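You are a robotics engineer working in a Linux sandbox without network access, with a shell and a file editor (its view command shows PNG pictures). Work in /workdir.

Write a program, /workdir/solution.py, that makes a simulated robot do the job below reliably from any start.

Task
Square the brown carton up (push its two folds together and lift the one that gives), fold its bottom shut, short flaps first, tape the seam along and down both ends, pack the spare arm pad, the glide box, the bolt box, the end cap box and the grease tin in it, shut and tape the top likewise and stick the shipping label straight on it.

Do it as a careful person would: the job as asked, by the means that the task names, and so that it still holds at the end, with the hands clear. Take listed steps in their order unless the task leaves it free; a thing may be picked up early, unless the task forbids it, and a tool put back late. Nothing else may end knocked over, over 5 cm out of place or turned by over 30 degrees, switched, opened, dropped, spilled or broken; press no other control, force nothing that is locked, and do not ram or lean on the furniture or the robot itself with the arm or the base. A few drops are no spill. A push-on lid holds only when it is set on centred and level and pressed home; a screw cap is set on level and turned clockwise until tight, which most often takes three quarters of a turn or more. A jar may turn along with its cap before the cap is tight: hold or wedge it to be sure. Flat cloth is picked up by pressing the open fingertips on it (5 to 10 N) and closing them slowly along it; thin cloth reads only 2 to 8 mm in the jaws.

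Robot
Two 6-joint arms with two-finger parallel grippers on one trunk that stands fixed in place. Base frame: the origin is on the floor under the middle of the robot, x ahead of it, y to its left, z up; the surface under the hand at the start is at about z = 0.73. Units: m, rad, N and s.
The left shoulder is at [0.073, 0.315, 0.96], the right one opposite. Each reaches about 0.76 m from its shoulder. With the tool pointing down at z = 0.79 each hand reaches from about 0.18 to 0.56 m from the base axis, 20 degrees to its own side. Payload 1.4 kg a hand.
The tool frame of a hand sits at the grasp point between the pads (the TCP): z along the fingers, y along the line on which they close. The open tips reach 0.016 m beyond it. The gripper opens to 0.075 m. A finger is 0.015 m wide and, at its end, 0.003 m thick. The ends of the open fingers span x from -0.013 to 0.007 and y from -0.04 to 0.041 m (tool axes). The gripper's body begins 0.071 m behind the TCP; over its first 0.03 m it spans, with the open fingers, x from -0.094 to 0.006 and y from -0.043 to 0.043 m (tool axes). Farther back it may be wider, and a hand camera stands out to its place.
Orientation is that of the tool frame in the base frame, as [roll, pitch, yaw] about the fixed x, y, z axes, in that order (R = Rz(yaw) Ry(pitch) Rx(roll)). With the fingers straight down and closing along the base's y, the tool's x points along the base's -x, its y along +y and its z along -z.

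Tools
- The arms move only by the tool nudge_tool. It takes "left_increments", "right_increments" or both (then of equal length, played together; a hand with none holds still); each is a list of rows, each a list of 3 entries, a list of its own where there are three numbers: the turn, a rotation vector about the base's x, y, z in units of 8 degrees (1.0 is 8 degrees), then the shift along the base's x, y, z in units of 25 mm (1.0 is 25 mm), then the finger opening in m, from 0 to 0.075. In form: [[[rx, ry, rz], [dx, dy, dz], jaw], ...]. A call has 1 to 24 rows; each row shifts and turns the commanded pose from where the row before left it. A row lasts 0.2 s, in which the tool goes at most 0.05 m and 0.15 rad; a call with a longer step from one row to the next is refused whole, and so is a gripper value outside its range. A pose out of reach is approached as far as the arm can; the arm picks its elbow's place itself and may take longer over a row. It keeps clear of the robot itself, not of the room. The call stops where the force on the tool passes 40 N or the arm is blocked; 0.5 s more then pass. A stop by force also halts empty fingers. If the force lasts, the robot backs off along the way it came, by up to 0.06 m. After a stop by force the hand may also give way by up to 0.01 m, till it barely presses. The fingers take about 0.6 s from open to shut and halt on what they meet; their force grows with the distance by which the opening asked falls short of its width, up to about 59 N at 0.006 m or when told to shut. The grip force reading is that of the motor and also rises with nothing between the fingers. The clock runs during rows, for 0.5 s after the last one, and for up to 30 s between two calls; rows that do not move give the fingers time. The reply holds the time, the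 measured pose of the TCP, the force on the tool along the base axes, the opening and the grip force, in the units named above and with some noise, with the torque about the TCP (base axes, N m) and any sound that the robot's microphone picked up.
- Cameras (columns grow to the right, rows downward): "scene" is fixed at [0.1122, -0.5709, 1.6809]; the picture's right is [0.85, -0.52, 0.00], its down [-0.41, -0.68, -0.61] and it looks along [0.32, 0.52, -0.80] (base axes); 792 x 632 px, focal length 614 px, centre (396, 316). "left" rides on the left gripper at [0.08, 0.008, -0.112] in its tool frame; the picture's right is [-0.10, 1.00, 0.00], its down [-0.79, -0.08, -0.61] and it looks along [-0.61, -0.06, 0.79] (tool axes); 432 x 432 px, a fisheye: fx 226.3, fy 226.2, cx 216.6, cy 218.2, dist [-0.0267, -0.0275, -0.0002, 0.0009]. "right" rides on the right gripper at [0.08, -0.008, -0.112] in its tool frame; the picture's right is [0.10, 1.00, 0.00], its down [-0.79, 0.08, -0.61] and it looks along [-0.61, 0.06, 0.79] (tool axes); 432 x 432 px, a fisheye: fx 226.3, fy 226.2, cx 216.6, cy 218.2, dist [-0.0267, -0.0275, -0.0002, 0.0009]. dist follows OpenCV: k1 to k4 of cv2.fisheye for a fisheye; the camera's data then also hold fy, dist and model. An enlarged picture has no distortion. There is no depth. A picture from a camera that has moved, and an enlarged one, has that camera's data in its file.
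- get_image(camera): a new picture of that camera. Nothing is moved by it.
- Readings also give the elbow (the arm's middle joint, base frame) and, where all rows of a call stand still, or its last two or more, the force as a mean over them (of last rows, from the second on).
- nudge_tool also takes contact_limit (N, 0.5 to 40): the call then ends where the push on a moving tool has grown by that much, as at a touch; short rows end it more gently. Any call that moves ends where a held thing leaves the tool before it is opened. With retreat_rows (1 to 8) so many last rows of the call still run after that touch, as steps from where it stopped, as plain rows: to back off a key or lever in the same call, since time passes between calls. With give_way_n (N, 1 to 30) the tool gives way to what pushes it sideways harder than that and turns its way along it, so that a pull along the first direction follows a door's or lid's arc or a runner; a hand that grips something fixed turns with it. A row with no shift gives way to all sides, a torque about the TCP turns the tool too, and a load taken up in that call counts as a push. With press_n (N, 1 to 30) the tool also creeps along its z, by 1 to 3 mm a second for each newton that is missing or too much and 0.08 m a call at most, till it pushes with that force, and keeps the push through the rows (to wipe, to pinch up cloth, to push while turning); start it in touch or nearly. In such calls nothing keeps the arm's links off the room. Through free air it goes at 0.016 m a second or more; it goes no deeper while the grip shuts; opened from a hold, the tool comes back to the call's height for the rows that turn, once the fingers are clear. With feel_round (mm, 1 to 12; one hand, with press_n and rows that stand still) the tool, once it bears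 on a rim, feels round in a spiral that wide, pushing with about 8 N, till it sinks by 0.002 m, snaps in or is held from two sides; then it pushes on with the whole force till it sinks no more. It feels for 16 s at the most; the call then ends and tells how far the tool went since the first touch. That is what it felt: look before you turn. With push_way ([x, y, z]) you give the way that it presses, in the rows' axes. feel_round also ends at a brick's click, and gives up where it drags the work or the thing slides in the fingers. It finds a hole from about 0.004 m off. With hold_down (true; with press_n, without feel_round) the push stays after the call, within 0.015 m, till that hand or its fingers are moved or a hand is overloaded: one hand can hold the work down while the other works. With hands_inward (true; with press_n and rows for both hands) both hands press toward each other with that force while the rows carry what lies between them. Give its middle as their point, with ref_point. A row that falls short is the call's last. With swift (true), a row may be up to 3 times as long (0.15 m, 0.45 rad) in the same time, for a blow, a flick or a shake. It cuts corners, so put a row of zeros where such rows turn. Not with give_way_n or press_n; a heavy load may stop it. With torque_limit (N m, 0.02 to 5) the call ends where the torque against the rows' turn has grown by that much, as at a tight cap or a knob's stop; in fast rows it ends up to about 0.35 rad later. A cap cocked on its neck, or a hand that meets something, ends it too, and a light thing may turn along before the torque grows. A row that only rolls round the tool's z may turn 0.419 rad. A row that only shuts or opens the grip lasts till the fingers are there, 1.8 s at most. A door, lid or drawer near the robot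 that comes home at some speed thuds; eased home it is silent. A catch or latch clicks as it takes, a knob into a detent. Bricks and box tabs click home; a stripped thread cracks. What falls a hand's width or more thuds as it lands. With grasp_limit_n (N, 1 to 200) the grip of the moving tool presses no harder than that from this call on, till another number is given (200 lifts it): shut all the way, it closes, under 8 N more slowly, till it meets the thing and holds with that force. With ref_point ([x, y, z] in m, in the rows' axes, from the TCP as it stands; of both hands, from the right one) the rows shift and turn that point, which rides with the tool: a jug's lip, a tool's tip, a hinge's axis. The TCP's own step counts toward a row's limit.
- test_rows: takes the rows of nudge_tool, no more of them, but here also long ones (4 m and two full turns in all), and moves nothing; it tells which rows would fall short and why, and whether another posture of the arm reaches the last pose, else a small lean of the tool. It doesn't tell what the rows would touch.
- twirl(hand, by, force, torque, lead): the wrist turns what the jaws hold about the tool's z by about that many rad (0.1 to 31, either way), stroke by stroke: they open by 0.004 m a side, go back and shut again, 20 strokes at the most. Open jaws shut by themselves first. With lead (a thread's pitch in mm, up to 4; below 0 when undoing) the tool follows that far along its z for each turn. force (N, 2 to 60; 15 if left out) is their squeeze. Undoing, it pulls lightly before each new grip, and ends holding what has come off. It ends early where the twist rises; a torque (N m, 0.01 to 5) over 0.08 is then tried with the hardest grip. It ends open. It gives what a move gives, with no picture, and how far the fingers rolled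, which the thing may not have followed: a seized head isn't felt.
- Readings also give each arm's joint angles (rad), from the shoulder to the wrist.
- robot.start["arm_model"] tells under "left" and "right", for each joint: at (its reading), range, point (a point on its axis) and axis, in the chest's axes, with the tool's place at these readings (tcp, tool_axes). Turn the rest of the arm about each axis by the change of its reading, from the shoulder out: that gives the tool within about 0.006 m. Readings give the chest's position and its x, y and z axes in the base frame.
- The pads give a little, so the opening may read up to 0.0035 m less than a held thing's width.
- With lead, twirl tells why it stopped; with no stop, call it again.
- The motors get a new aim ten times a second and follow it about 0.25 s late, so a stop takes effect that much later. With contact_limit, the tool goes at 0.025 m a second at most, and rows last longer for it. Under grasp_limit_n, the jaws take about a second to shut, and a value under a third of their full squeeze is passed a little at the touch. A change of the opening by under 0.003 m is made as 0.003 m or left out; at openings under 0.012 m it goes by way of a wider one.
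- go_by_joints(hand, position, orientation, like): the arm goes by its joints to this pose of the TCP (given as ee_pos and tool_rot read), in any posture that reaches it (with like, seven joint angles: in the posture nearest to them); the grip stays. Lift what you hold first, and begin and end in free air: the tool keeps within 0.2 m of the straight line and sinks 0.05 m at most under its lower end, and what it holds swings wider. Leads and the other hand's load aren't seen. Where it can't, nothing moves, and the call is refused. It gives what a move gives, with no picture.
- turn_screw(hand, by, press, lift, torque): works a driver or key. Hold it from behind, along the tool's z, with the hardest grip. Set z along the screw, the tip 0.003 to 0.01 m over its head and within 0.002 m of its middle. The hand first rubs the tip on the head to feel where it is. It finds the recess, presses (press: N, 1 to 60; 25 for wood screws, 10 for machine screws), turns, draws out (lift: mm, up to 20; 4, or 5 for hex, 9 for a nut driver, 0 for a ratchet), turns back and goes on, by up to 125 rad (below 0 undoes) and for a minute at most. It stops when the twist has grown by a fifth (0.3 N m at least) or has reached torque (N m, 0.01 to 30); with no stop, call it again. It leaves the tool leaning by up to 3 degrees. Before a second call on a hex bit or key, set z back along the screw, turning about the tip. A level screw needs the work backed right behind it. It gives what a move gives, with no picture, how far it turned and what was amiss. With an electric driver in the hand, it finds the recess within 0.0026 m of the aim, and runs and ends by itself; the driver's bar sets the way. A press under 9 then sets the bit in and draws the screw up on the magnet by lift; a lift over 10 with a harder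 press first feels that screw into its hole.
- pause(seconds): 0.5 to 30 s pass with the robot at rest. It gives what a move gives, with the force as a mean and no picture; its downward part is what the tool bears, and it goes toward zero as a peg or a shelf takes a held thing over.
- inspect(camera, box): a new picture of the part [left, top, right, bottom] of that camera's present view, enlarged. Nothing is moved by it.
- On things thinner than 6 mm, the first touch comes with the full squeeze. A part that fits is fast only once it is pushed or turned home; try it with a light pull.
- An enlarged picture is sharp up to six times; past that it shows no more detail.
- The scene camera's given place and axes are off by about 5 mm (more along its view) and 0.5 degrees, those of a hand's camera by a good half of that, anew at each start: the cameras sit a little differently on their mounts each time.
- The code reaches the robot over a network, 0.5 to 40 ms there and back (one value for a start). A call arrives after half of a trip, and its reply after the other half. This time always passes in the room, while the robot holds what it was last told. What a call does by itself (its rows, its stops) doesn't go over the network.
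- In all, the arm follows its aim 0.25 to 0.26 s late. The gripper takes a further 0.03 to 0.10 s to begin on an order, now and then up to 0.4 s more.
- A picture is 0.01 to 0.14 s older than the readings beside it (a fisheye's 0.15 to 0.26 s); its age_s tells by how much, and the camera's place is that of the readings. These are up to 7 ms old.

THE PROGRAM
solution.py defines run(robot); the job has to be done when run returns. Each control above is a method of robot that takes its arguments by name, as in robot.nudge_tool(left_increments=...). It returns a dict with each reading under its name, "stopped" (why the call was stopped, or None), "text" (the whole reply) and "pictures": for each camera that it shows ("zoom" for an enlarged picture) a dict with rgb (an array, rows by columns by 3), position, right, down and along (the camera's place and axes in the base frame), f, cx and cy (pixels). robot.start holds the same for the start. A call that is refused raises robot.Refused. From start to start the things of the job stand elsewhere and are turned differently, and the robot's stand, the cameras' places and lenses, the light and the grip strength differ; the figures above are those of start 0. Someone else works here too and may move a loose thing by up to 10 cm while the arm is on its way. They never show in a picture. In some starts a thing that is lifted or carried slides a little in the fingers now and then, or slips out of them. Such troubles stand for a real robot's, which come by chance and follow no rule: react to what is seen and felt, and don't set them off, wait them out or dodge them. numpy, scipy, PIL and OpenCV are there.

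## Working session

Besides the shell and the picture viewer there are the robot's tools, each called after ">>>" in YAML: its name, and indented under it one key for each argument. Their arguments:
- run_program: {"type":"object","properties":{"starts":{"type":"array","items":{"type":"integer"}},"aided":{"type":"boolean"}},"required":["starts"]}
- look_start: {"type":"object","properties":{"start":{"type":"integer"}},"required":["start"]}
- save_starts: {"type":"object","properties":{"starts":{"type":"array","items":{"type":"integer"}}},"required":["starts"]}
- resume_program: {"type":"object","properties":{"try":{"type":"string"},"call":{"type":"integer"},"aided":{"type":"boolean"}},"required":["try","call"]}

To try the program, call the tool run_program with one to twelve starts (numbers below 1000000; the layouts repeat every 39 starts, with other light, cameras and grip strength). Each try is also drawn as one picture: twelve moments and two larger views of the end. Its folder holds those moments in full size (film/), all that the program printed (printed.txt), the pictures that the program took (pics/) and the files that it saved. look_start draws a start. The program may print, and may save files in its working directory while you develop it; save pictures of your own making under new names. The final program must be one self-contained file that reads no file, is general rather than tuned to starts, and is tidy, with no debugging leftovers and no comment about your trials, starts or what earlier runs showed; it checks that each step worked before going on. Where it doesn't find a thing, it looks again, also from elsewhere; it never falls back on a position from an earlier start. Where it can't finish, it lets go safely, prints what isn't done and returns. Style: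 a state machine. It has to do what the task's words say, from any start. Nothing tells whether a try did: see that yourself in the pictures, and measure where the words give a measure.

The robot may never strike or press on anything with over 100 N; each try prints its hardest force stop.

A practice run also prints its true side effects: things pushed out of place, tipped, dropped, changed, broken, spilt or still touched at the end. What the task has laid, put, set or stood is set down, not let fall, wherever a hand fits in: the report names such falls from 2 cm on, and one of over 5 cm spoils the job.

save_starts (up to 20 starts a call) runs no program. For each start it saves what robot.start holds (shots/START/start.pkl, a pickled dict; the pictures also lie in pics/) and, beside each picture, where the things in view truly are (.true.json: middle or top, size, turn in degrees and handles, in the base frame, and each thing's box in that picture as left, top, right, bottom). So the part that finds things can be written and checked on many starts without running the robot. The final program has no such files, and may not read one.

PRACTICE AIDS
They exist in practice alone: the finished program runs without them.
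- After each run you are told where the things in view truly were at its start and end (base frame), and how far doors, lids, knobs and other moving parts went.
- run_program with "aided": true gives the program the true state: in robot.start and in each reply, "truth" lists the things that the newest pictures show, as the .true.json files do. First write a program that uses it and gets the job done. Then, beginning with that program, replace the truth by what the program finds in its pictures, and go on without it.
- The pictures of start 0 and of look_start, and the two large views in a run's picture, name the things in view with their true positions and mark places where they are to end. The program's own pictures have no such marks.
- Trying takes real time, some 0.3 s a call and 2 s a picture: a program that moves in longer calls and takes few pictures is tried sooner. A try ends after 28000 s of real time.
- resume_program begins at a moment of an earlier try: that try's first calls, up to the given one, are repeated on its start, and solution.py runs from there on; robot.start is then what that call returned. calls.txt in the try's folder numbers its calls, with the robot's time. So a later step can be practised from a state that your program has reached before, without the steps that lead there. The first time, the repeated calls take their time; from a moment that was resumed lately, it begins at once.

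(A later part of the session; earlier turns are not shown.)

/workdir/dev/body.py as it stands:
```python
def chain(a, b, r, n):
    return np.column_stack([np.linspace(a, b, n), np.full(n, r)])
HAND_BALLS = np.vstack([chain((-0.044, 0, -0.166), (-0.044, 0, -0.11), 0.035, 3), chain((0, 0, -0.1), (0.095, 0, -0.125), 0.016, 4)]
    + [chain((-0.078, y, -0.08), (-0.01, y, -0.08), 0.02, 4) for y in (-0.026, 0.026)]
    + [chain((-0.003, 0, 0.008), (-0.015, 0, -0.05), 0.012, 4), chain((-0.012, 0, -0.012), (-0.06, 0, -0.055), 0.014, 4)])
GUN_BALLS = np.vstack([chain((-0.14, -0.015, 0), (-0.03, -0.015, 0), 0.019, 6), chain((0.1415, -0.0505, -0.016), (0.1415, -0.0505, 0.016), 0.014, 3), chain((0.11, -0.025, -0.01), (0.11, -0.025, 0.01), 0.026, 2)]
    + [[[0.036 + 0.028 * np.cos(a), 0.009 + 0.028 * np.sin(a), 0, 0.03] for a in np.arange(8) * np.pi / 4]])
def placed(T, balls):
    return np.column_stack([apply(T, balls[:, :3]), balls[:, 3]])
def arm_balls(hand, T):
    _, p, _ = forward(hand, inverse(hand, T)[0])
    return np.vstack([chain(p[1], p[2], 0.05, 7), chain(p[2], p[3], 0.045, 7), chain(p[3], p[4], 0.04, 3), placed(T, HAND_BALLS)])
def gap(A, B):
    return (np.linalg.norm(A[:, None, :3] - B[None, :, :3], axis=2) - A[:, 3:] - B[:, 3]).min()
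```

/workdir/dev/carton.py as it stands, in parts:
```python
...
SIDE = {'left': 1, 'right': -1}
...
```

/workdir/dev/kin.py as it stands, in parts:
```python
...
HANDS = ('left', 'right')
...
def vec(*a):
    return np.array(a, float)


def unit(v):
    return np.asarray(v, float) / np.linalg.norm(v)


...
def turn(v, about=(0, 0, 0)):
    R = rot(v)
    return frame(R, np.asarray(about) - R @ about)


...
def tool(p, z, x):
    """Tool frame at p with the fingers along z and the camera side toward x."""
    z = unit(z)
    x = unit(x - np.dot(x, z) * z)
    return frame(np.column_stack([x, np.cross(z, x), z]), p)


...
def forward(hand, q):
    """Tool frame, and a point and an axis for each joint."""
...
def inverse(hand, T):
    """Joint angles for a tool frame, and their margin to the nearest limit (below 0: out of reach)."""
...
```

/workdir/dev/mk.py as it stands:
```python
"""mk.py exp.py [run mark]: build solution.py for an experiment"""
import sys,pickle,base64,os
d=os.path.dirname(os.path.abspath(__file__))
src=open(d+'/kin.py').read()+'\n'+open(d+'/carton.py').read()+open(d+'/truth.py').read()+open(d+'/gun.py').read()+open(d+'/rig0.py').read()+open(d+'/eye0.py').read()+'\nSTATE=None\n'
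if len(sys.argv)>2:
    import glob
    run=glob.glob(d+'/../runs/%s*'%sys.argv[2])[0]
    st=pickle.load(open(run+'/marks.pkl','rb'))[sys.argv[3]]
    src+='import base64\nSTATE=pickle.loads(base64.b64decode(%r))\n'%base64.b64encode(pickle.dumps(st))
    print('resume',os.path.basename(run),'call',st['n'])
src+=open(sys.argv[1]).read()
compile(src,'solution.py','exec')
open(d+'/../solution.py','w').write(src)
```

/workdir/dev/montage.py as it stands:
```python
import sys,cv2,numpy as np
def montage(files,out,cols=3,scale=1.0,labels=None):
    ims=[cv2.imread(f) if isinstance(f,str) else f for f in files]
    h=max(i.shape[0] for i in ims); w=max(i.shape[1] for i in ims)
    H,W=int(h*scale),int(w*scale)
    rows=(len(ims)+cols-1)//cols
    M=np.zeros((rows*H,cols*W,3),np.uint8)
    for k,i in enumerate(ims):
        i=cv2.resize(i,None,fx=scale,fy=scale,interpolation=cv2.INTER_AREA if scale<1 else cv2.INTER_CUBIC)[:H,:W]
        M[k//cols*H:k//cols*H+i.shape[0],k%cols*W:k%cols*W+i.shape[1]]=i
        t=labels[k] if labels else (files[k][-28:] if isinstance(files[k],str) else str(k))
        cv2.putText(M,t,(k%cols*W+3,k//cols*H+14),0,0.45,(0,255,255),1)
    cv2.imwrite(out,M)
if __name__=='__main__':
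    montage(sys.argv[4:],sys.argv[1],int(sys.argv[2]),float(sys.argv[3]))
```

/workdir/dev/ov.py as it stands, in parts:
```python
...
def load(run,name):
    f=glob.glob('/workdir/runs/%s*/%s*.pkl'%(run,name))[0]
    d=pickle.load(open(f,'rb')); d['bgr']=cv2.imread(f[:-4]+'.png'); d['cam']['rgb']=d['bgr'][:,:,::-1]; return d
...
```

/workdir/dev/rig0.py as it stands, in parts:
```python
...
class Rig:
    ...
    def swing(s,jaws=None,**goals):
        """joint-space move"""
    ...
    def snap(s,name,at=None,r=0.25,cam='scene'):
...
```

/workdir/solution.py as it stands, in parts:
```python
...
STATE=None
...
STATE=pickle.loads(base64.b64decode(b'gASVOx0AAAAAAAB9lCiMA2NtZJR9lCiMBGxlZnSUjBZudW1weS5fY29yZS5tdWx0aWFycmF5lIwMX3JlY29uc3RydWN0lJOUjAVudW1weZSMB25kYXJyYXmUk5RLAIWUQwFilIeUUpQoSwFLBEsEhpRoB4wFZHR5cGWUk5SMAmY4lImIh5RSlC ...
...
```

View /workdir/view/m.png

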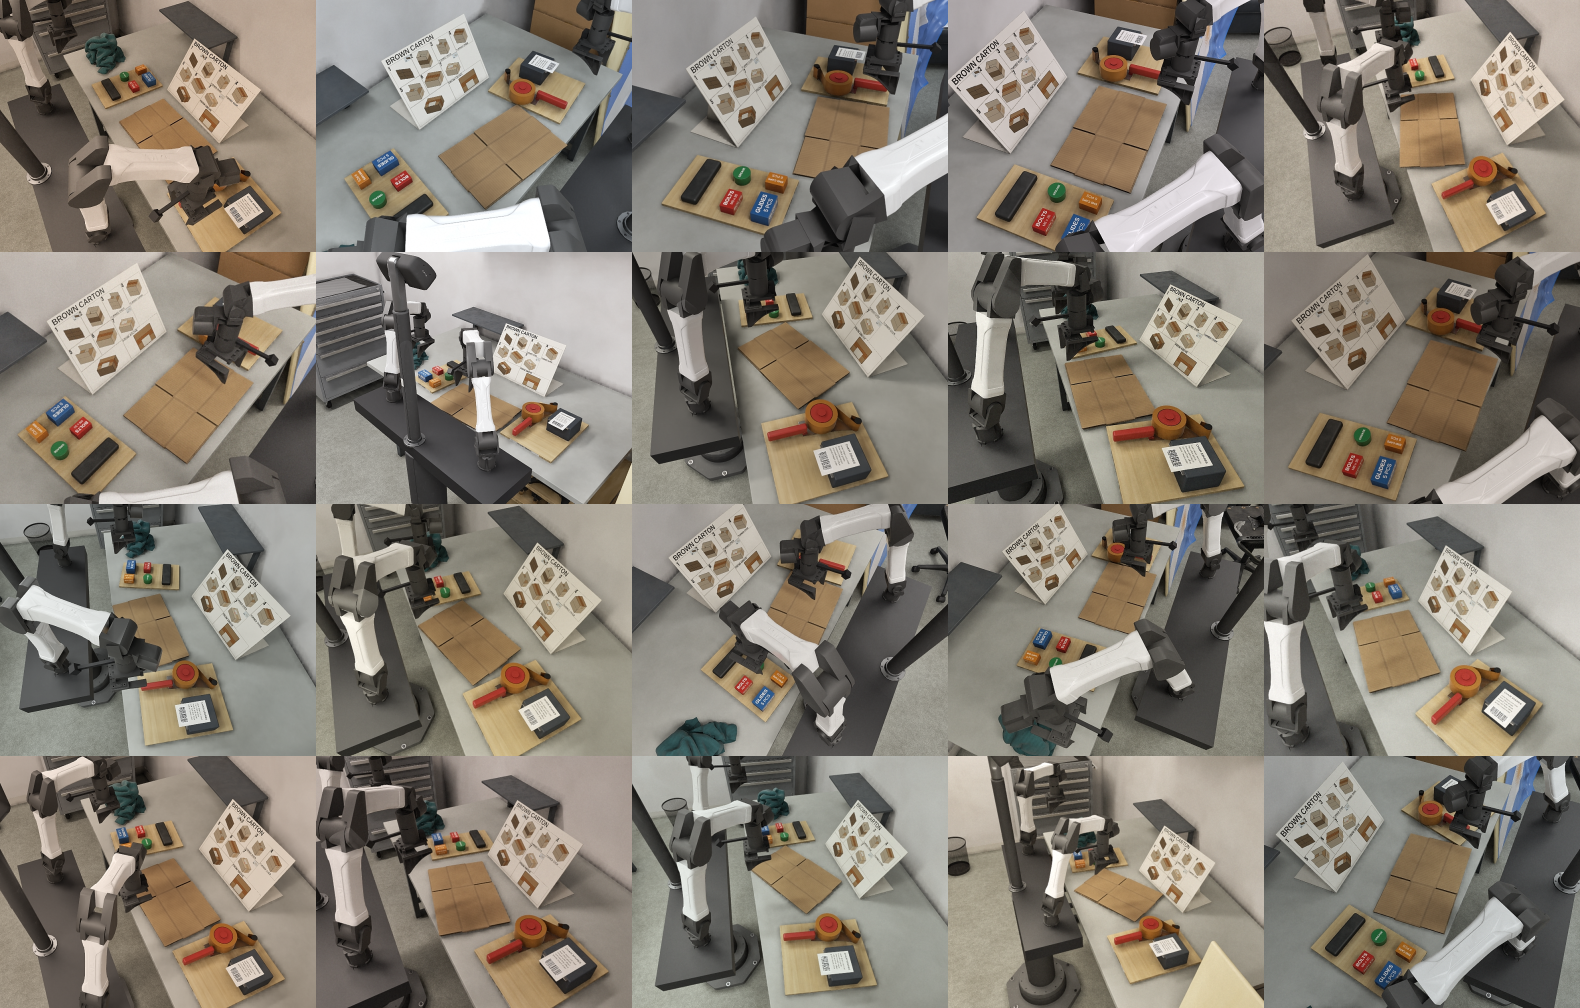

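```bash
cd /workdir/runs; for r in 026* 027* 028* 029* 030* 054* 059*; do echo $r $(stat -c %y $r/solution.py | cut -c12-19) $(ls -tr $r/*.png $r/*.pkl $r/*.txt 2>/dev/null| head -1 | xargs stat -c %y | cut -c12-19) $(stat -c %y $r/film.png | cut -c12-19) $(tail -1 $r/calls.txt | cut -c1-60); done; nproc; free -g | head -2
```

```text
026_start12 13:33:18 00:00:00 00:00:00 41 58.2 s pause
026_start17 13:33:18 00:00:00 00:00:00 41 59.7 s pause
026_start6 13:33:18 00:00:00 00:00:00 41 58.4 s pause
027_start6 13:36:07 00:00:00 00:00:00 90 78.1 s nudge_tool
028_start6 13:40:10 00:00:00 00:00:00 155 121.6 s nudge_tool
029_start12 13:44:40 00:00:00 00:00:00 31 27.3 s inspect
029_start17 13:44:41 00:00:00 00:00:00 31 28.1 s inspect
030_start5 13:49:13 00:00:00 00:00:00 48 64.2 s pause
054_start5 17:13:01 00:00:00 00:00:00 386 598.3 s pause
059_start5 17:34:13 00:00:00 00:00:00 505 832.4 s pause
2
               total        used        free      shared  buff/cache   available
Mem:               3           0           3           0           0           3
```

```bash
cd /workdir/dev; cat > e17.py <<'E'
def park(h): return tool([0.33,SIDE[h]*0.42,1.0],[0.25,-SIDE[h]*0.1,-1],-X)
def run(robot):
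    g=Rig(robot,STATE); rng=np.random.default_rng(1)
    g.swing(left=park('left'),right=park('right')); g.snap('scene'); g.snap('park',cam='left'); g.snap('park',cam='right')
    c=g.box[0][:3,3]
    for h in HANDS:
        for k in range(12):
            while True:
                p=vec(rng.uniform(.33,.55),c[1]+SIDE[h]*rng.uniform(-.05,.25),rng.uniform(.87,1.0)); z=unit(c+[*rng.uniform(-.06,.06,2),0]-p)
                T=tool(p,z,-X)@turn(Z*rng.uniform(-1.8,1.8))@turn(Y*0.1); q,m=inverse(h,T); q0=inverse(h,g.goal[h])[0]
                if m<0.1: continue
                B=[placed(forward(h,q0+u*(q-q0))[0],HAND_BALLS) for u in np.linspace(0,1,12)]; B=np.vstack(B)
                if (B[:,2]-B[:,3]).min()>0.84 and B[:,0].min()>0.2 and B[:,0].max()<0.62 and (SIDE[h]*B[:,1]).min()>-0.2: break
            g.swing(jaws={h:[0.075,0][k%2]},**{h:T}); g.snap('p',cam=h)
        g.swing(**{h:park(h)})
STRICT=False
E
cat body.py e17.py > /tmp/e.py; python3 mk.py /tmp/e.py
```

```text
(no output)
```

>>> run_program:
  starts: [0,2,6,10,15]
  aided: true

```text
start 0: the program ran to its end; ended at 72 s after 55 calls; force stops 0; side effects: none; picture: runs/061_start0/film.png
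truly, at the start (base frame, m): spare arm pad middle [0.39, 0.377, 0.754], turned 89.0 degrees; brown carton inside top [0.437, 0.059, 0.818], turned -85.0 degrees; glide box middle [0.599, 0.334, 0.761], turned 89.0 degrees; bolt box middle [0.504, 0.33, 0.757], turned 89.0 degrees; end cap box middle [0.601, 0.429, 0.759], turned 179.0 degrees; grease tin middle [0.496, 0.426, 0.757], turned 89.0 degrees; shipping label middle [0.524, -0.477, 0.817], turned -91.0 degrees; packing board middle [0.511, -0.407, 0.736], turned -91.0 degrees; red tape gun middle [0.506, -0.321, 0.771], turned -1.0 degrees; label feeder middle [0.55, -0.477, 0.779], turned -91.0 degrees; brown carton back bottom flap middle [0.402, -0.114, 0.742], turned to 0.0 degrees (shut 90.0, open 0.0); teal work t-shirt middle [0.477, 0.672, 0.774], its own corners (two of the hem, then the upper outer ends) [[0.383, 0.664, 0.734], [0.488, 0.692, 0.732], [0.397, 0.544, 0.742], [0.408, 0.732, 0.731]], the middle of its top edge [0.588, 0.64, 0.734], 12% lying open; order board middle [0.485, 0.376, 0.736], turned 89.0 degrees; brown carton back wall middle [0.496, -0.106, 0.742], turned to 178.0 degrees (shut 90.0, open 0.0)
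truly, at the end (base frame, m): brown carton middle [0.481, 0.063, 0.732], turned -85.0 degrees; spare arm pad middle [0.39, 0.377, 0.754], turned 89.0 degrees; brown carton inside top [0.437, 0.059, 0.818], turned -85.0 degrees; glide box middle [0.599, 0.334, 0.761], turned 89.0 degrees; bolt box middle [0.504, 0.33, 0.757], turned 89.0 degrees; end cap box middle [0.601, 0.429, 0.759], turned 179.0 degrees; grease tin middle [0.496, 0.426, 0.757], turned 89.0 degrees; shipping label middle [0.524, -0.477, 0.817], turned -91.0 degrees; order board middle [0.485, 0.376, 0.736], turned 89.0 degrees; label feeder middle [0.55, -0.477, 0.779], turned -91.0 degrees; packing board middle [0.511, -0.407, 0.736], turned -91.0 degrees; red tape gun middle [0.506, -0.321, 0.771], turned -1.0 degrees; teal work t-shirt middle [0.477, 0.672, 0.774], its own corners (two of the hem, then the upper outer ends) [[0.383, 0.664, 0.734], [0.488, 0.692, 0.732], [0.397, 0.544, 0.742], [0.408, 0.732, 0.731]], the middle of its top edge [0.588, 0.64, 0.734], 12% lying open; brown carton right bottom flap middle [0.409, -0.149, 0.735], turned to -0.0 degrees (shut 90.0, open 0.0); brown carton back bottom flap middle [0.402, -0.114, 0.742], turned to 0.0 degrees (shut 90.0, open 0.0); brown carton left bottom flap middle [0.389, 0.09, 0.739], turned to 0.0 degrees (shut 90.0, open 0.0)
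truly, parts that move: brown carton back bottom flap turns from 90 (shut) to 0 (open) degrees: 0 at the start, 0 to 0 on the way, 0 at the end; brown carton back wall turns from 90 (shut) to 0 (open) degrees: 178 at the start, 178 to 178 on the way, 178 at the end; brown carton left bottom flap turns from 90 (shut) to 0 (open) degrees: 0 at the start, 0 to 0 on the way, 0 at the end; brown carton left wall turns from 90 (shut) to 0 (open) degrees: 2 at the start, 2 to 2 on the way, 2 at the end; brown carton front bottom flap turns from 90 (shut) to 0 (open) degrees: 0 at the start, 0 to 0 on the way, 0 at the end; brown carton right bottom flap turns from 90 (shut) to 0 (open) degrees: -0 at the start, -0 to -0 on the way, -0 at the end; brown carton left top flap turns from 90 (shut) to 0 (open) degrees: 0 at the start, 0 to 0 on the way, 0 at the end; brown carton front top flap turns from 90 (shut) to 0 (open) degrees: 0 at the start, 0 to 0 on the way, 0 at the end

start 2: the program ran to its end; ended at 73 s after 54 calls; force stops 0; side effects: none; picture: runs/061_start2/film.png
truly, at the start (base frame, m): brown carton middle [0.418, 0.022, 0.732], turned -82.0 degrees; spare arm pad middle [0.763, 0.298, 0.754], turned -86.0 degrees; brown carton inside top [0.374, 0.016, 0.818], turned -82.0 degrees; glide box middle [0.551, 0.322, 0.761], turned -86.0 degrees; bolt box middle [0.645, 0.334, 0.757], turned -86.0 degrees; end cap box middle [0.558, 0.227, 0.759], turned 4.0 degrees; grease tin middle [0.662, 0.24, 0.757], turned -86.0 degrees; shipping label middle [0.533, -0.491, 0.817], turned -86.0 degrees; brown carton back bottom flap middle [0.347, -0.159, 0.742], turned to 0.0 degrees (shut 90.0, open 0.0); brown carton back wall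 middle [0.44, -0.146, 0.742], turned to 178.0 degrees (shut 90.0, open 0.0); brown carton front bottom flap middle [0.325, 0.01, 0.732], turned to 0.0 degrees (shut 90.0, open 0.0); brown carton left bottom flap middle [0.324, 0.045, 0.739], turned to 0.0 degrees (shut 90.0, open 0.0); teal work t-shirt middle [0.477, 0.622, 0.774], its own corners (two of the hem, then the upper outer ends) [[0.383, 0.614, 0.734], [0.488, 0.642, 0.732], [0.397, 0.494, 0.742], [0.408, 0.682, 0.731]], the middle of its top edge [0.588, 0.59, 0.734], 12% lying open; brown carton left wall middle [0.413, 0.057, 0.739], turned to 2.0 degrees (shut 90.0, open 0.0); brown carton back top flap middle [0.533, -0.134, 0.742], turned to 0.0 degrees (shut 90.0, open 0.0); brown carton front top flap middle [0.511, 0.035, 0.732], turned to 0.0 degrees (shut 90.0, open 0.0)
truly, at the end (base frame, m): spare arm pad middle [0.763, 0.298, 0.754], turned -86.0 degrees; brown carton inside top [0.374, 0.016, 0.818], turned -82.0 degrees; glide box middle [0.551, 0.322, 0.761], turned -86.0 degrees; bolt box middle [0.645, 0.334, 0.757], turned -86.0 degrees; end cap box middle [0.558, 0.227, 0.759], turned 4.0 degrees; grease tin middle [0.662, 0.24, 0.757], turned -86.0 degrees; shipping label middle [0.533, -0.491, 0.817], turned -86.0 degrees; red tape gun middle [0.5, -0.338, 0.771], turned 4.0 degrees; packing board middle [0.513, -0.422, 0.736], turned -86.0 degrees; label feeder middle [0.559, -0.489, 0.779], turned -86.0 degrees; teal work t-shirt middle [0.477, 0.622, 0.774], its own corners (two of the hem, then the upper outer ends) [[0.383, 0.614, 0.734], [0.488, 0.642, 0.732], [0.397, 0.494, 0.742], [0.408, 0.682, 0.731]], the middle of its top edge [0.588, 0.59, 0.734], 12% lying open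; brown carton right bottom flap middle [0.356, -0.193, 0.735], turned to -0.0 degrees (shut 90.0, open 0.0); brown carton back bottom flap middle [0.347, -0.159, 0.742], turned to 0.0 degrees (shut 90.0, open 0.0); brown carton back wall middle [0.44, -0.146, 0.742], turned to 178.0 degrees (shut 90.0, open 0.0); brown carton back top flap middle [0.533, -0.134, 0.742], turned to 0.0 degrees (shut 90.0, open 0.0)
truly, parts that move: brown carton back bottom flap turns from 90 (shut) to 0 (open) degrees: 0 at the start, 0 to 0 on the way, 0 at the end; brown carton back wall turns from 90 (shut) to 0 (open) degrees: 178 at the start, 178 to 178 on the way, 178 at the end; brown carton front bottom flap turns from 90 (shut) to 0 (open) degrees: 0 at the start, 0 to 0 on the way, 0 at the end; brown carton left bottom flap turns from 90 (shut) to 0 (open) degrees: 0 at the start, 0 to 0 on the way, 0 at the end; brown carton left wall turns from 90 (shut) to 0 (open) degrees: 2 at the start, 2 to 2 on the way, 2 at the end; brown carton back top flap turns from 90 (shut) to 0 (open) degrees: 0 at the start, 0 to 0 on the way, 0 at the end; brown carton front top flap turns from 90 (shut) to 0 (open) degrees: 0 at the start, 0 to 0 on the way, 0 at the end; brown carton right bottom flap turns from 90 (shut) to 0 (open) degrees: -0 at the start, -0 to -0 on the way, -0 at the end

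start 6: the program ran to its end; ended at 90 s after 56 calls; force stops 0; side effects: none; picture: runs/061_start6/film.png
truly, at the start (base frame, m): brown carton middle [0.397, 0.182, 0.732], turned -86.0 degrees; spare arm pad middle [0.6, 0.438, 0.754], turned -93.0 degrees; brown carton inside top [0.353, 0.179, 0.818], turned -86.0 degrees; glide box middle [0.393, 0.49, 0.761], turned -93.0 degrees; bolt box middle [0.488, 0.49, 0.757], turned -93.0 degrees; end cap box middle [0.388, 0.395, 0.759], turned -3.0 degrees; grease tin middle [0.493, 0.394, 0.757], turned -93.0 degrees; shipping label middle [0.533, -0.332, 0.817], turned -88.0 degrees; brown carton back bottom flap middle [0.316, 0.005, 0.742], turned to 0.0 degrees (shut 90.0, open 0.0); brown carton right bottom flap middle [0.323, -0.029, 0.735], turned to -0.0 degrees (shut 90.0, open 0.0); brown carton back wall middle [0.41, 0.012, 0.742], turned to 178.0 degrees (shut 90.0, open 0.0); brown carton front bottom flap middle [0.303, 0.175, 0.732], turned to 0.0 degrees (shut 90.0, open 0.0); brown carton right wall middle [0.412, -0.023, 0.735], turned to 2.0 degrees (shut 90.0, open 0.0); brown carton left bottom flap middle [0.305, 0.21, 0.739], turned to 0.0 degrees (shut 90.0, open 0.0); order board middle [0.506, 0.444, 0.736], turned -93.0 degrees; brown carton left wall middle [0.394, 0.217, 0.739], turned to 2.0 degrees (shut 90.0, open 0.0)
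truly, at the end (base frame, m): spare arm pad middle [0.6, 0.438, 0.754], turned -93.0 degrees; brown carton inside top [0.353, 0.179, 0.818], turned -86.0 degrees; glide box middle [0.393, 0.49, 0.761], turned -93.0 degrees; bolt box middle [0.488, 0.49, 0.757], turned -93.0 degrees; end cap box middle [0.388, 0.395, 0.759], turned -3.0 degrees; grease tin middle [0.493, 0.394, 0.757], turned -93.0 degrees; shipping label middle [0.533, -0.332, 0.817], turned -88.0 degrees; order board middle [0.506, 0.444, 0.736], turned -93.0 degrees; label feeder middle [0.559, -0.331, 0.779], turned -88.0 degrees; brown carton left bottom flap middle [0.305, 0.21, 0.739], turned to 0.0 degrees (shut 90.0, open 0.0); brown carton left wall middle [0.394, 0.217, 0.739], turned to 2.0 degrees (shut 90.0, open 0.0); packing board middle [0.516, -0.262, 0.736], turned -88.0 degrees; brown carton left top flap middle [0.484, 0.224, 0.739], turned to 0.0 degrees (shut 90.0, open 0.0); brown carton front bottom flap middle [0.303, 0.175, 0.732], turned to 0.0 degrees (shut 90.0, open 0.0); brown carton front top flap middle [0.491, 0.189, 0.732], turned to 0.0 degrees (shut 90.0, open 0.0); red tape gun middle [0.507, -0.177, 0.771], turned 2.0 degrees
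truly, parts that move: brown carton back bottom flap turns from 90 (shut) to 0 (open) degrees: 0 at the start, 0 to 0 on the way, 0 at the end; brown carton right bottom flap turns from 90 (shut) to 0 (open) degrees: -0 at the start, -0 to -0 on the way, -0 at the end; brown carton back wall turns from 90 (shut) to 0 (open) degrees: 178 at the start, 178 to 178 on the way, 178 at the end; brown carton front bottom flap turns from 90 (shut) to 0 (open) degrees: 0 at the start, 0 to 0 on the way, 0 at the end; brown carton right wall turns from 90 (shut) to 0 (open) degrees: 2 at the start, 2 to 2 on the way, 2 at the end; brown carton left bottom flap turns from 90 (shut) to 0 (open) degrees: 0 at the start, 0 to 0 on the way, 0 at the end; brown carton left wall turns from 90 (shut) to 0 (open) degrees: 2 at the start, 2 to 2 on the way, 2 at the end; brown carton left top flap turns from 90 (shut) to 0 (open) degrees: 0 at the start, 0 to 0 on the way, 0 at the end

start 10: the program ran to its end; ended at 74 s after 55 calls; force stops 0; side effects: none; picture: runs/061_start10/film.png
truly, at the start (base frame, m): brown carton middle [0.416, -0.033, 0.732], turned -83.0 degrees; spare arm pad middle [0.599, 0.223, 0.754], turned -105.0 degrees; brown carton inside top [0.372, -0.038, 0.818], turned -83.0 degrees; glide box middle [0.406, 0.316, 0.761], turned -105.0 degrees; bolt box middle [0.499, 0.296, 0.757], turned -105.0 degrees; end cap box middle [0.382, 0.224, 0.759], turned -15.0 degrees; grease tin middle [0.485, 0.202, 0.757], turned -105.0 degrees; shipping label middle [0.515, -0.559, 0.817], turned -92.0 degrees; order board middle [0.507, 0.248, 0.736], turned -105.0 degrees; brown carton left bottom flap middle [0.323, -0.009, 0.739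], turned to 0.0 degrees (shut 90.0, open 0.0); brown carton left wall middle [0.412, 0.002, 0.739], turned to 2.0 degrees (shut 90.0, open 0.0); red tape gun middle [0.5, -0.403, 0.771], turned -2.0 degrees; brown carton back bottom flap middle [0.345, -0.213, 0.742], turned to 0.0 degrees (shut 90.0, open 0.0); packing board middle [0.503, -0.489, 0.736], turned -92.0 degrees; brown carton left top flap middle [0.501, 0.014, 0.739], turned to 0.0 degrees (shut 90.0, open 0.0); brown carton front bottom flap middle [0.323, -0.044, 0.732], turned to 0.0 degrees (shut 90.0, open 0.0)
truly, at the end (base frame, m): brown carton middle [0.416, -0.033, 0.732], turned -83.0 degrees; spare arm pad middle [0.599, 0.223, 0.754], turned -105.0 degrees; brown carton inside top [0.372, -0.038, 0.818], turned -83.0 degrees; glide box middle [0.406, 0.316, 0.761], turned -105.0 degrees; bolt box middle [0.499, 0.296, 0.757], turned -105.0 degrees; end cap box middle [0.382, 0.224, 0.759], turned -15.0 degrees; grease tin middle [0.485, 0.202, 0.757], turned -105.0 degrees; shipping label middle [0.515, -0.559, 0.817], turned -92.0 degrees; red tape gun middle [0.5, -0.403, 0.771], turned -2.0 degrees; brown carton right bottom flap middle [0.353, -0.247, 0.735], turned to -0.0 degrees (shut 90.0, open 0.0); teal work t-shirt middle [0.477, 0.572, 0.774], its own corners (two of the hem, then the upper outer ends) [[0.383, 0.564, 0.734], [0.488, 0.592, 0.732], [0.397, 0.444, 0.742], [0.408, 0.632, 0.731]], the middle of its top edge [0.588, 0.54, 0.734], 12% lying open; packing board middle [0.503, -0.489, 0.736], turned -92.0 degrees; brown carton back bottom flap middle [0.345, -0.213, 0.742], turned to 0.0 degrees (shut 90.0, open 0.0); brown carton right wall middle [0.442, -0.236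, 0.735], turned to 2.0 degrees (shut 90.0, open 0.0); label feeder middle [0.541, -0.56, 0.779], turned -92.0 degrees; brown carton back wall middle [0.438, -0.201, 0.742], turned to 178.0 degrees (shut 90.0, open 0.0)
truly, parts that move: brown carton left bottom flap turns from 90 (shut) to 0 (open) degrees: 0 at the start, 0 to 0 on the way, 0 at the end; brown carton left wall turns from 90 (shut) to 0 (open) degrees: 2 at the start, 2 to 2 on the way, 2 at the end; brown carton back bottom flap turns from 90 (shut) to 0 (open) degrees: 0 at the start, 0 to 0 on the way, 0 at the end; brown carton left top flap turns from 90 (shut) to 0 (open) degrees: 0 at the start, 0 to 0 on the way, 0 at the end; brown carton front bottom flap turns from 90 (shut) to 0 (open) degrees: 0 at the start, 0 to 0 on the way, 0 at the end; brown carton back wall turns from 90 (shut) to 0 (open) degrees: 178 at the start, 178 to 178 on the way, 178 at the end; brown carton right top flap turns from 90 (shut) to 0 (open) degrees: -0 at the start, -0 to -0 on the way, -0 at the end; brown carton right wall turns from 90 (shut) to 0 (open) degrees: 2 at the start, 2 to 2 on the way, 2 at the end

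start 15: the program ran to its end; ended at 79 s after 55 calls; force stops 0; side effects: none; picture: runs/061_start15/film.png
truly, at the start (base frame, m): spare arm pad middle [0.636, 0.457, 0.754], turned -97.0 degrees; brown carton inside top [0.448, 0.167, 0.818], turned -86.0 degrees; glide box middle [0.432, 0.523, 0.761], turned -97.0 degrees; bolt box middle [0.527, 0.516, 0.757], turned -97.0 degrees; end cap box middle [0.42, 0.429, 0.759], turned -7.0 degrees; grease tin middle [0.525, 0.42, 0.757], turned -97.0 degrees; shipping label middle [0.586, -0.362, 0.817], turned -89.0 degrees; brown carton back bottom flap middle [0.412, -0.006, 0.742], turned to 0.0 degrees (shut 90.0, open 0.0); brown carton right bottom flap middle [0.418, -0.041, 0.735], turned to -0.0 degrees (shut 90.0, open 0.0); brown carton front bottom flap middle [0.399, 0.164, 0.732], turned to 0.0 degrees (shut 90.0, open 0.0); brown carton left bottom flap middle [0.4, 0.199, 0.739], turned to 0.0 degrees (shut 90.0, open 0.0); brown carton back wall middle [0.505, 0.001, 0.742], turned to 178.0 degrees (shut 90.0, open 0.0); brown carton right wall middle [0.508, -0.034, 0.735], turned to 2.0 degrees (shut 90.0, open 0.0); order board middle [0.541, 0.469, 0.736], turned -97.0 degrees; brown carton left wall middle [0.49, 0.206, 0.739], turned to 2.0 degrees (shut 90.0, open 0.0); brown carton back top flap middle [0.599, 0.009, 0.742], turned to 0.0 degrees (shut 90.0, open 0.0)
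truly, at the end (base frame, m): spare arm pad middle [0.636, 0.457, 0.754], turned -97.0 degrees; brown carton inside top [0.448, 0.167, 0.818], turned -86.0 degrees; glide box middle [0.432, 0.523, 0.761], turned -97.0 degrees; bolt box middle [0.527, 0.516, 0.757], turned -97.0 degrees; end cap box middle [0.42, 0.429, 0.759], turned -7.0 degrees; grease tin middle [0.525, 0.42, 0.757], turned -97.0 degrees; shipping label middle [0.586, -0.362, 0.817], turned -89.0 degrees; order board middle [0.541, 0.469, 0.736], turned -97.0 degrees; brown carton left bottom flap middle [0.4, 0.199, 0.739], turned to 0.0 degrees (shut 90.0, open 0.0); label feeder middle [0.612, -0.361, 0.779], turned -89.0 degrees; brown carton left wall middle [0.49, 0.206, 0.739], turned to 2.0 degrees (shut 90.0, open 0.0); packing board middle [0.57, -0.292, 0.736], turned -89.0 degrees; brown carton front bottom flap middle [0.399, 0.164, 0.732], turned to 0.0 degrees (shut 90.0, open 0.0); red tape gun middle [0.563, -0.207, 0.771], turned 1.0 degrees; brown carton left top flap middle [0.579, 0.213, 0.739], turned to 0.0 degrees (shut 90.0, open 0.0); brown carton front top flap middle [0.586, 0.178, 0.732], turned to 0.0 degrees (shut 90.0, open 0.0)
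truly, parts that move: brown carton back bottom flap turns from 90 (shut) to 0 (open) degrees: 0 at the start, 0 to 0 on the way, 0 at the end; brown carton right bottom flap turns from 90 (shut) to 0 (open) degrees: -0 at the start, -0 to -0 on the way, -0 at the end; brown carton front bottom flap turns from 90 (shut) to 0 (open) degrees: 0 at the start, 0 to 0 on the way, 0 at the end; brown carton left bottom flap turns from 90 (shut) to 0 (open) degrees: 0 at the start, 0 to 0 on the way, 0 at the end; brown carton back wall turns from 90 (shut) to 0 (open) degrees: 178 at the start, 178 to 178 on the way, 178 at the end; brown carton right wall turns from 90 (shut) to 0 (open) degrees: 2 at the start, 2 to 2 on the way, 2 at the end; brown carton left wall turns from 90 (shut) to 0 (open) degrees: 2 at the start, 2 to 2 on the way, 2 at the end; brown carton back top flap turns from 90 (shut) to 0 (open) degrees: 0 at the start, 0 to 0 on the way, 0 at the end
```

```bash
cd /workdir; Q=1 RUN=061_start2 dev/v 6 0.55 's0[2-9]*.png s1[6-9]*.png'; grep -h '!' runs/061*/log.txt | cut -c1-200 | head
```

```text
/workdir/runs/061_start2
```

View /workdir/view/m.png

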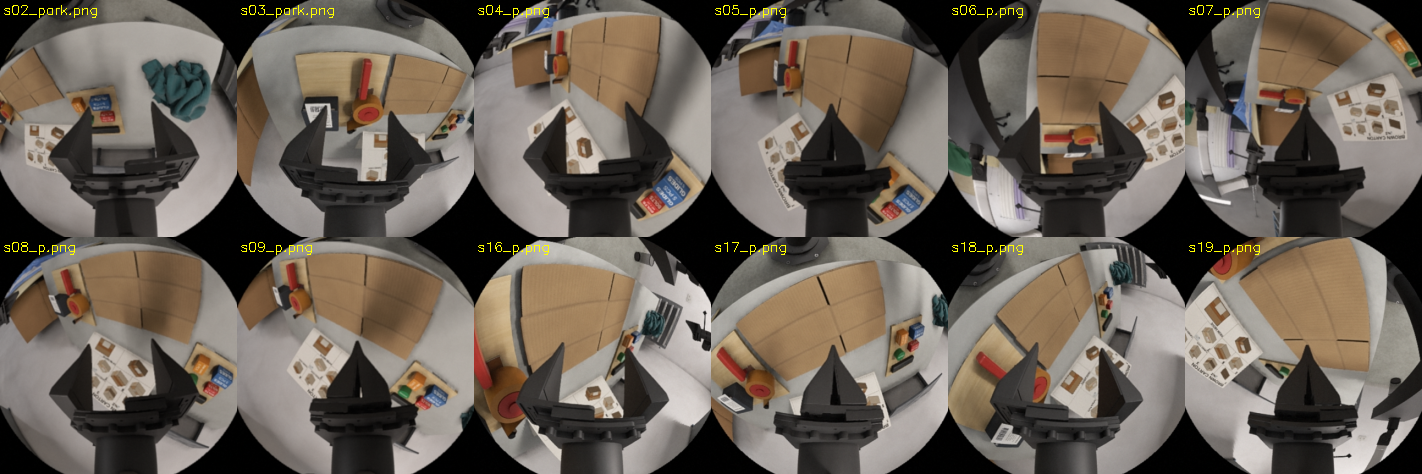

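```bash
cd /workdir; python3 - <<'E'
import pickle,glob
T={}
for f in sorted(glob.glob('runs/061_start2/s*.pkl')):
    for t in pickle.load(open(f,'rb'))['truth']: T[t['name']]=t
for k,t in T.items():
    if 'back' in k or 'right' in k or 'top' in k: continue
    print(k,{a:b for a,b in t.items() if a not in('name','box','tilt')} if 'shirt' not in k else '')
d=pickle.load(open(f,'rb')); print(d['cam'], [k for k in d['last'] if not k.startswith('right')])
E
cat dev/ov.py | head -40
```

```text
brown carton {'centre': [0.418, 0.022, 0.732], 'size': [0.24, 0.101, 0.004], 'yaw': -82.0, 'foot_top_z': [0.73, 0.733]}
spare arm pad {'centre': [0.763, 0.298, 0.754], 'size': [0.16, 0.05, 0.024], 'yaw': -86.0, 'foot_top_z': [0.742, 0.766]}
brown carton inside {'top': [0.374, 0.016, 0.818], 'size': [0.228, 0.158], 'yaw': -82.0}
glide box {'centre': [0.551, 0.322, 0.761], 'size': [0.075, 0.05, 0.038], 'yaw': -86.0, 'foot_top_z': [0.742, 0.78]}
bolt box {'centre': [0.645, 0.334, 0.757], 'size': [0.06, 0.04, 0.03], 'yaw': -86.0, 'foot_top_z': [0.742, 0.772]}
end cap box {'centre': [0.558, 0.227, 0.759], 'size': [0.055, 0.04, 0.034], 'yaw': 4.0, 'foot_top_z': [0.742, 0.776]}
grease tin {'centre': [0.662, 0.24, 0.757], 'size': [0.052, 0.052, 0.03], 'yaw': -86.0, 'foot_top_z': [0.742, 0.772]}
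shipping label {'centre': [0.533, -0.491, 0.817], 'size': [0.076, 0.114, 0.0], 'yaw': -86.0, 'foot_top_z': [0.816, 0.818]}
red tape gun {'centre': [0.5, -0.338, 0.771], 'size': [0.307, 0.125, 0.058], 'yaw': 4.0, 'foot_top_z': [0.742, 0.8], 'handles': [[0.408, -0.362, 0.771]]}
packing board {'centre': [0.513, -0.422, 0.736], 'size': [0.28, 0.34, 0.012], 'yaw': -86.0, 'foot_top_z': [0.73, 0.742]}
label feeder {'centre': [0.559, -0.489, 0.779], 'size': [0.12, 0.118, 0.075], 'yaw': -86.0, 'foot_top_z': [0.742, 0.817]}
teal work t-shirt 
brown carton left wall {'centre': [0.413, 0.057, 0.739], 'moves': 'turns', 'axis': [-0.99, -0.13, 0.0], 'pivot': [0.424, -0.027, 0.74], 'now': 2.0, 'shut_open': [90.0, 0.0]}
brown carton left bottom flap {'centre': [0.324, 0.045, 0.739], 'handles': [[0.293, 0.014, 0.74]], 'moves': 'turns', 'axis': [0.13, -0.99, 0.03], 'pivot': [0.367, 0.051, 0.739], 'now': 0.0, 'shut_open': [90.0, 0.0]}
brown carton front bottom flap {'centre': [0.325, 0.01, 0.732], 'handles': [[0.285, 0.044, 0.732]], 'moves': 'turns', 'axis': [-0.13, 0.99, 0.0], 'pivot': [0.368, 0.016, 0.732], 'now': 0.0, 'shut_open': [90.0, 0.0]}
order board {'centre': [0.669, 0.291, 0.736], 'size': [0.2, 0.34, 0.012], 'yaw': -86.0, 'foot_top_z': [0.73, 0.742]}
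{'position': array([ 0.3373, -0.1092,  1.0041]), 'right': array([-0.9247, -0.2781, -0.26  ]), 'down': array([-0.3789,  0.7388,  0.5573]), 'along': array([ 0.0372,  0.6139, -0.7885]), 'f': 226.3, 'cx': 216.6, 'cy': 218.2, 'fy': 226.2, 'dist': array([-0.0267, -0.0275, -0.0002,  0.0009]), 'model': 'fisheye', 'age_s': 0.198} ['stopped', 'text', 'clock', 'left_ee_pos', 'left_tool_rot', 'left_contact_force', 'left_mean force', 'left_ft_torque', 'left_opening', 'left_finger_force', 'left_joint angles', 'left_elbow', 'chest position', 'chest axes']
from kin import *
import pickle,sys,glob,json,os
from montage import montage
np.set_printoptions(precision=3,suppress=True,linewidth=170)
src=open(os.path.dirname(os.path.abspath(__file__))+'/rig0.py').read()
exec(src[src.index('def project'):src.index('class Rig')])
def load(run,name):
    f=glob.glob('/workdir/runs/%s*/%s*.pkl'%(run,name))[0]
    d=pickle.load(open(f,'rb')); d['bgr']=cv2.imread(f[:-4]+'.png'); d['cam']['rgb']=d['bgr'][:,:,::-1]; return d
def poly(im,cam,P,col=(0,255,0),k=1,closed=True):
    P=np.array(P,float); Q=np.vstack([P,P[:1]]) if closed else P
    S=np.vstack([np.linspace(a,b,12) for a,b in zip(Q,Q[1:])])
    if ((S-cam['position'])@cam['along']).min()<0.005: return
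    uv=(project(cam,S)+0.5)*k-0.5
    cv2.polylines(im,[np.round(uv*16).astype(np.int32)],False,col,1,cv2.LINE_AA,4)
def rect(c,size,yaw,z):
    R=rot(Z*yaw*DEG); return [vec(c[0],c[1],z)+R@[a*size[0]/2,b*size[1]/2,0] for a,b in((1,1),(1,-1),(-1,-1),(-1,1))]
def loadpic(path):
    c=json.load(open(path[:-4]+'.json')); c={k:(np.array(v) if isinstance(v,list) else v) for k,v in c.items()}; c['rgb']=cv2.imread(path)[:,:,::-1]; return c
def rectify(cam,T,xr,yr,res,grid=0.02):
    xs=np.arange(xr[0],xr[1],res); ys=np.arange(yr[1],yr[0],-res)
    G=np.stack([*np.meshgrid(xs,ys),np.zeros((len(ys),len(xs)))],-1)
    uv=project(cam,apply(T,G.reshape(-1,3))).reshape(len(ys),len(xs),2).astype(np.float32)
    im=cv2.remap(np.ascontiguousarray(cam['rgb'][:,:,::-1]),uv[...,0],uv[...,1],cv2.INTER_CUBIC); o=im.copy()
    if grid:
        for x in np.arange(np.ceil(xr[0]/grid)*grid,xr[1],grid):
            u=int(round((x-xr[0])/res)); cv2.line(o,(u,0),(u,len(ys)),(0,255,0)); cv2.putText(im,'%d'%round(x*1000),(u+1,len(ys)-4),0,0.35,(0,255,255))
        for y in np.arange(np.ceil(yr[0]/grid)*grid,yr[1],grid):
            v=int(round((yr[1]-y)/res)); cv2.line(o,(0,v),(len(xs),v),(0,255,0)); cv2.putText(im,'%d'%round(y*1000),(1,v-1),0,0.35,(0,255,255))
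    return cv2.addWeighted(im,0.75,o,0.25,0)
```

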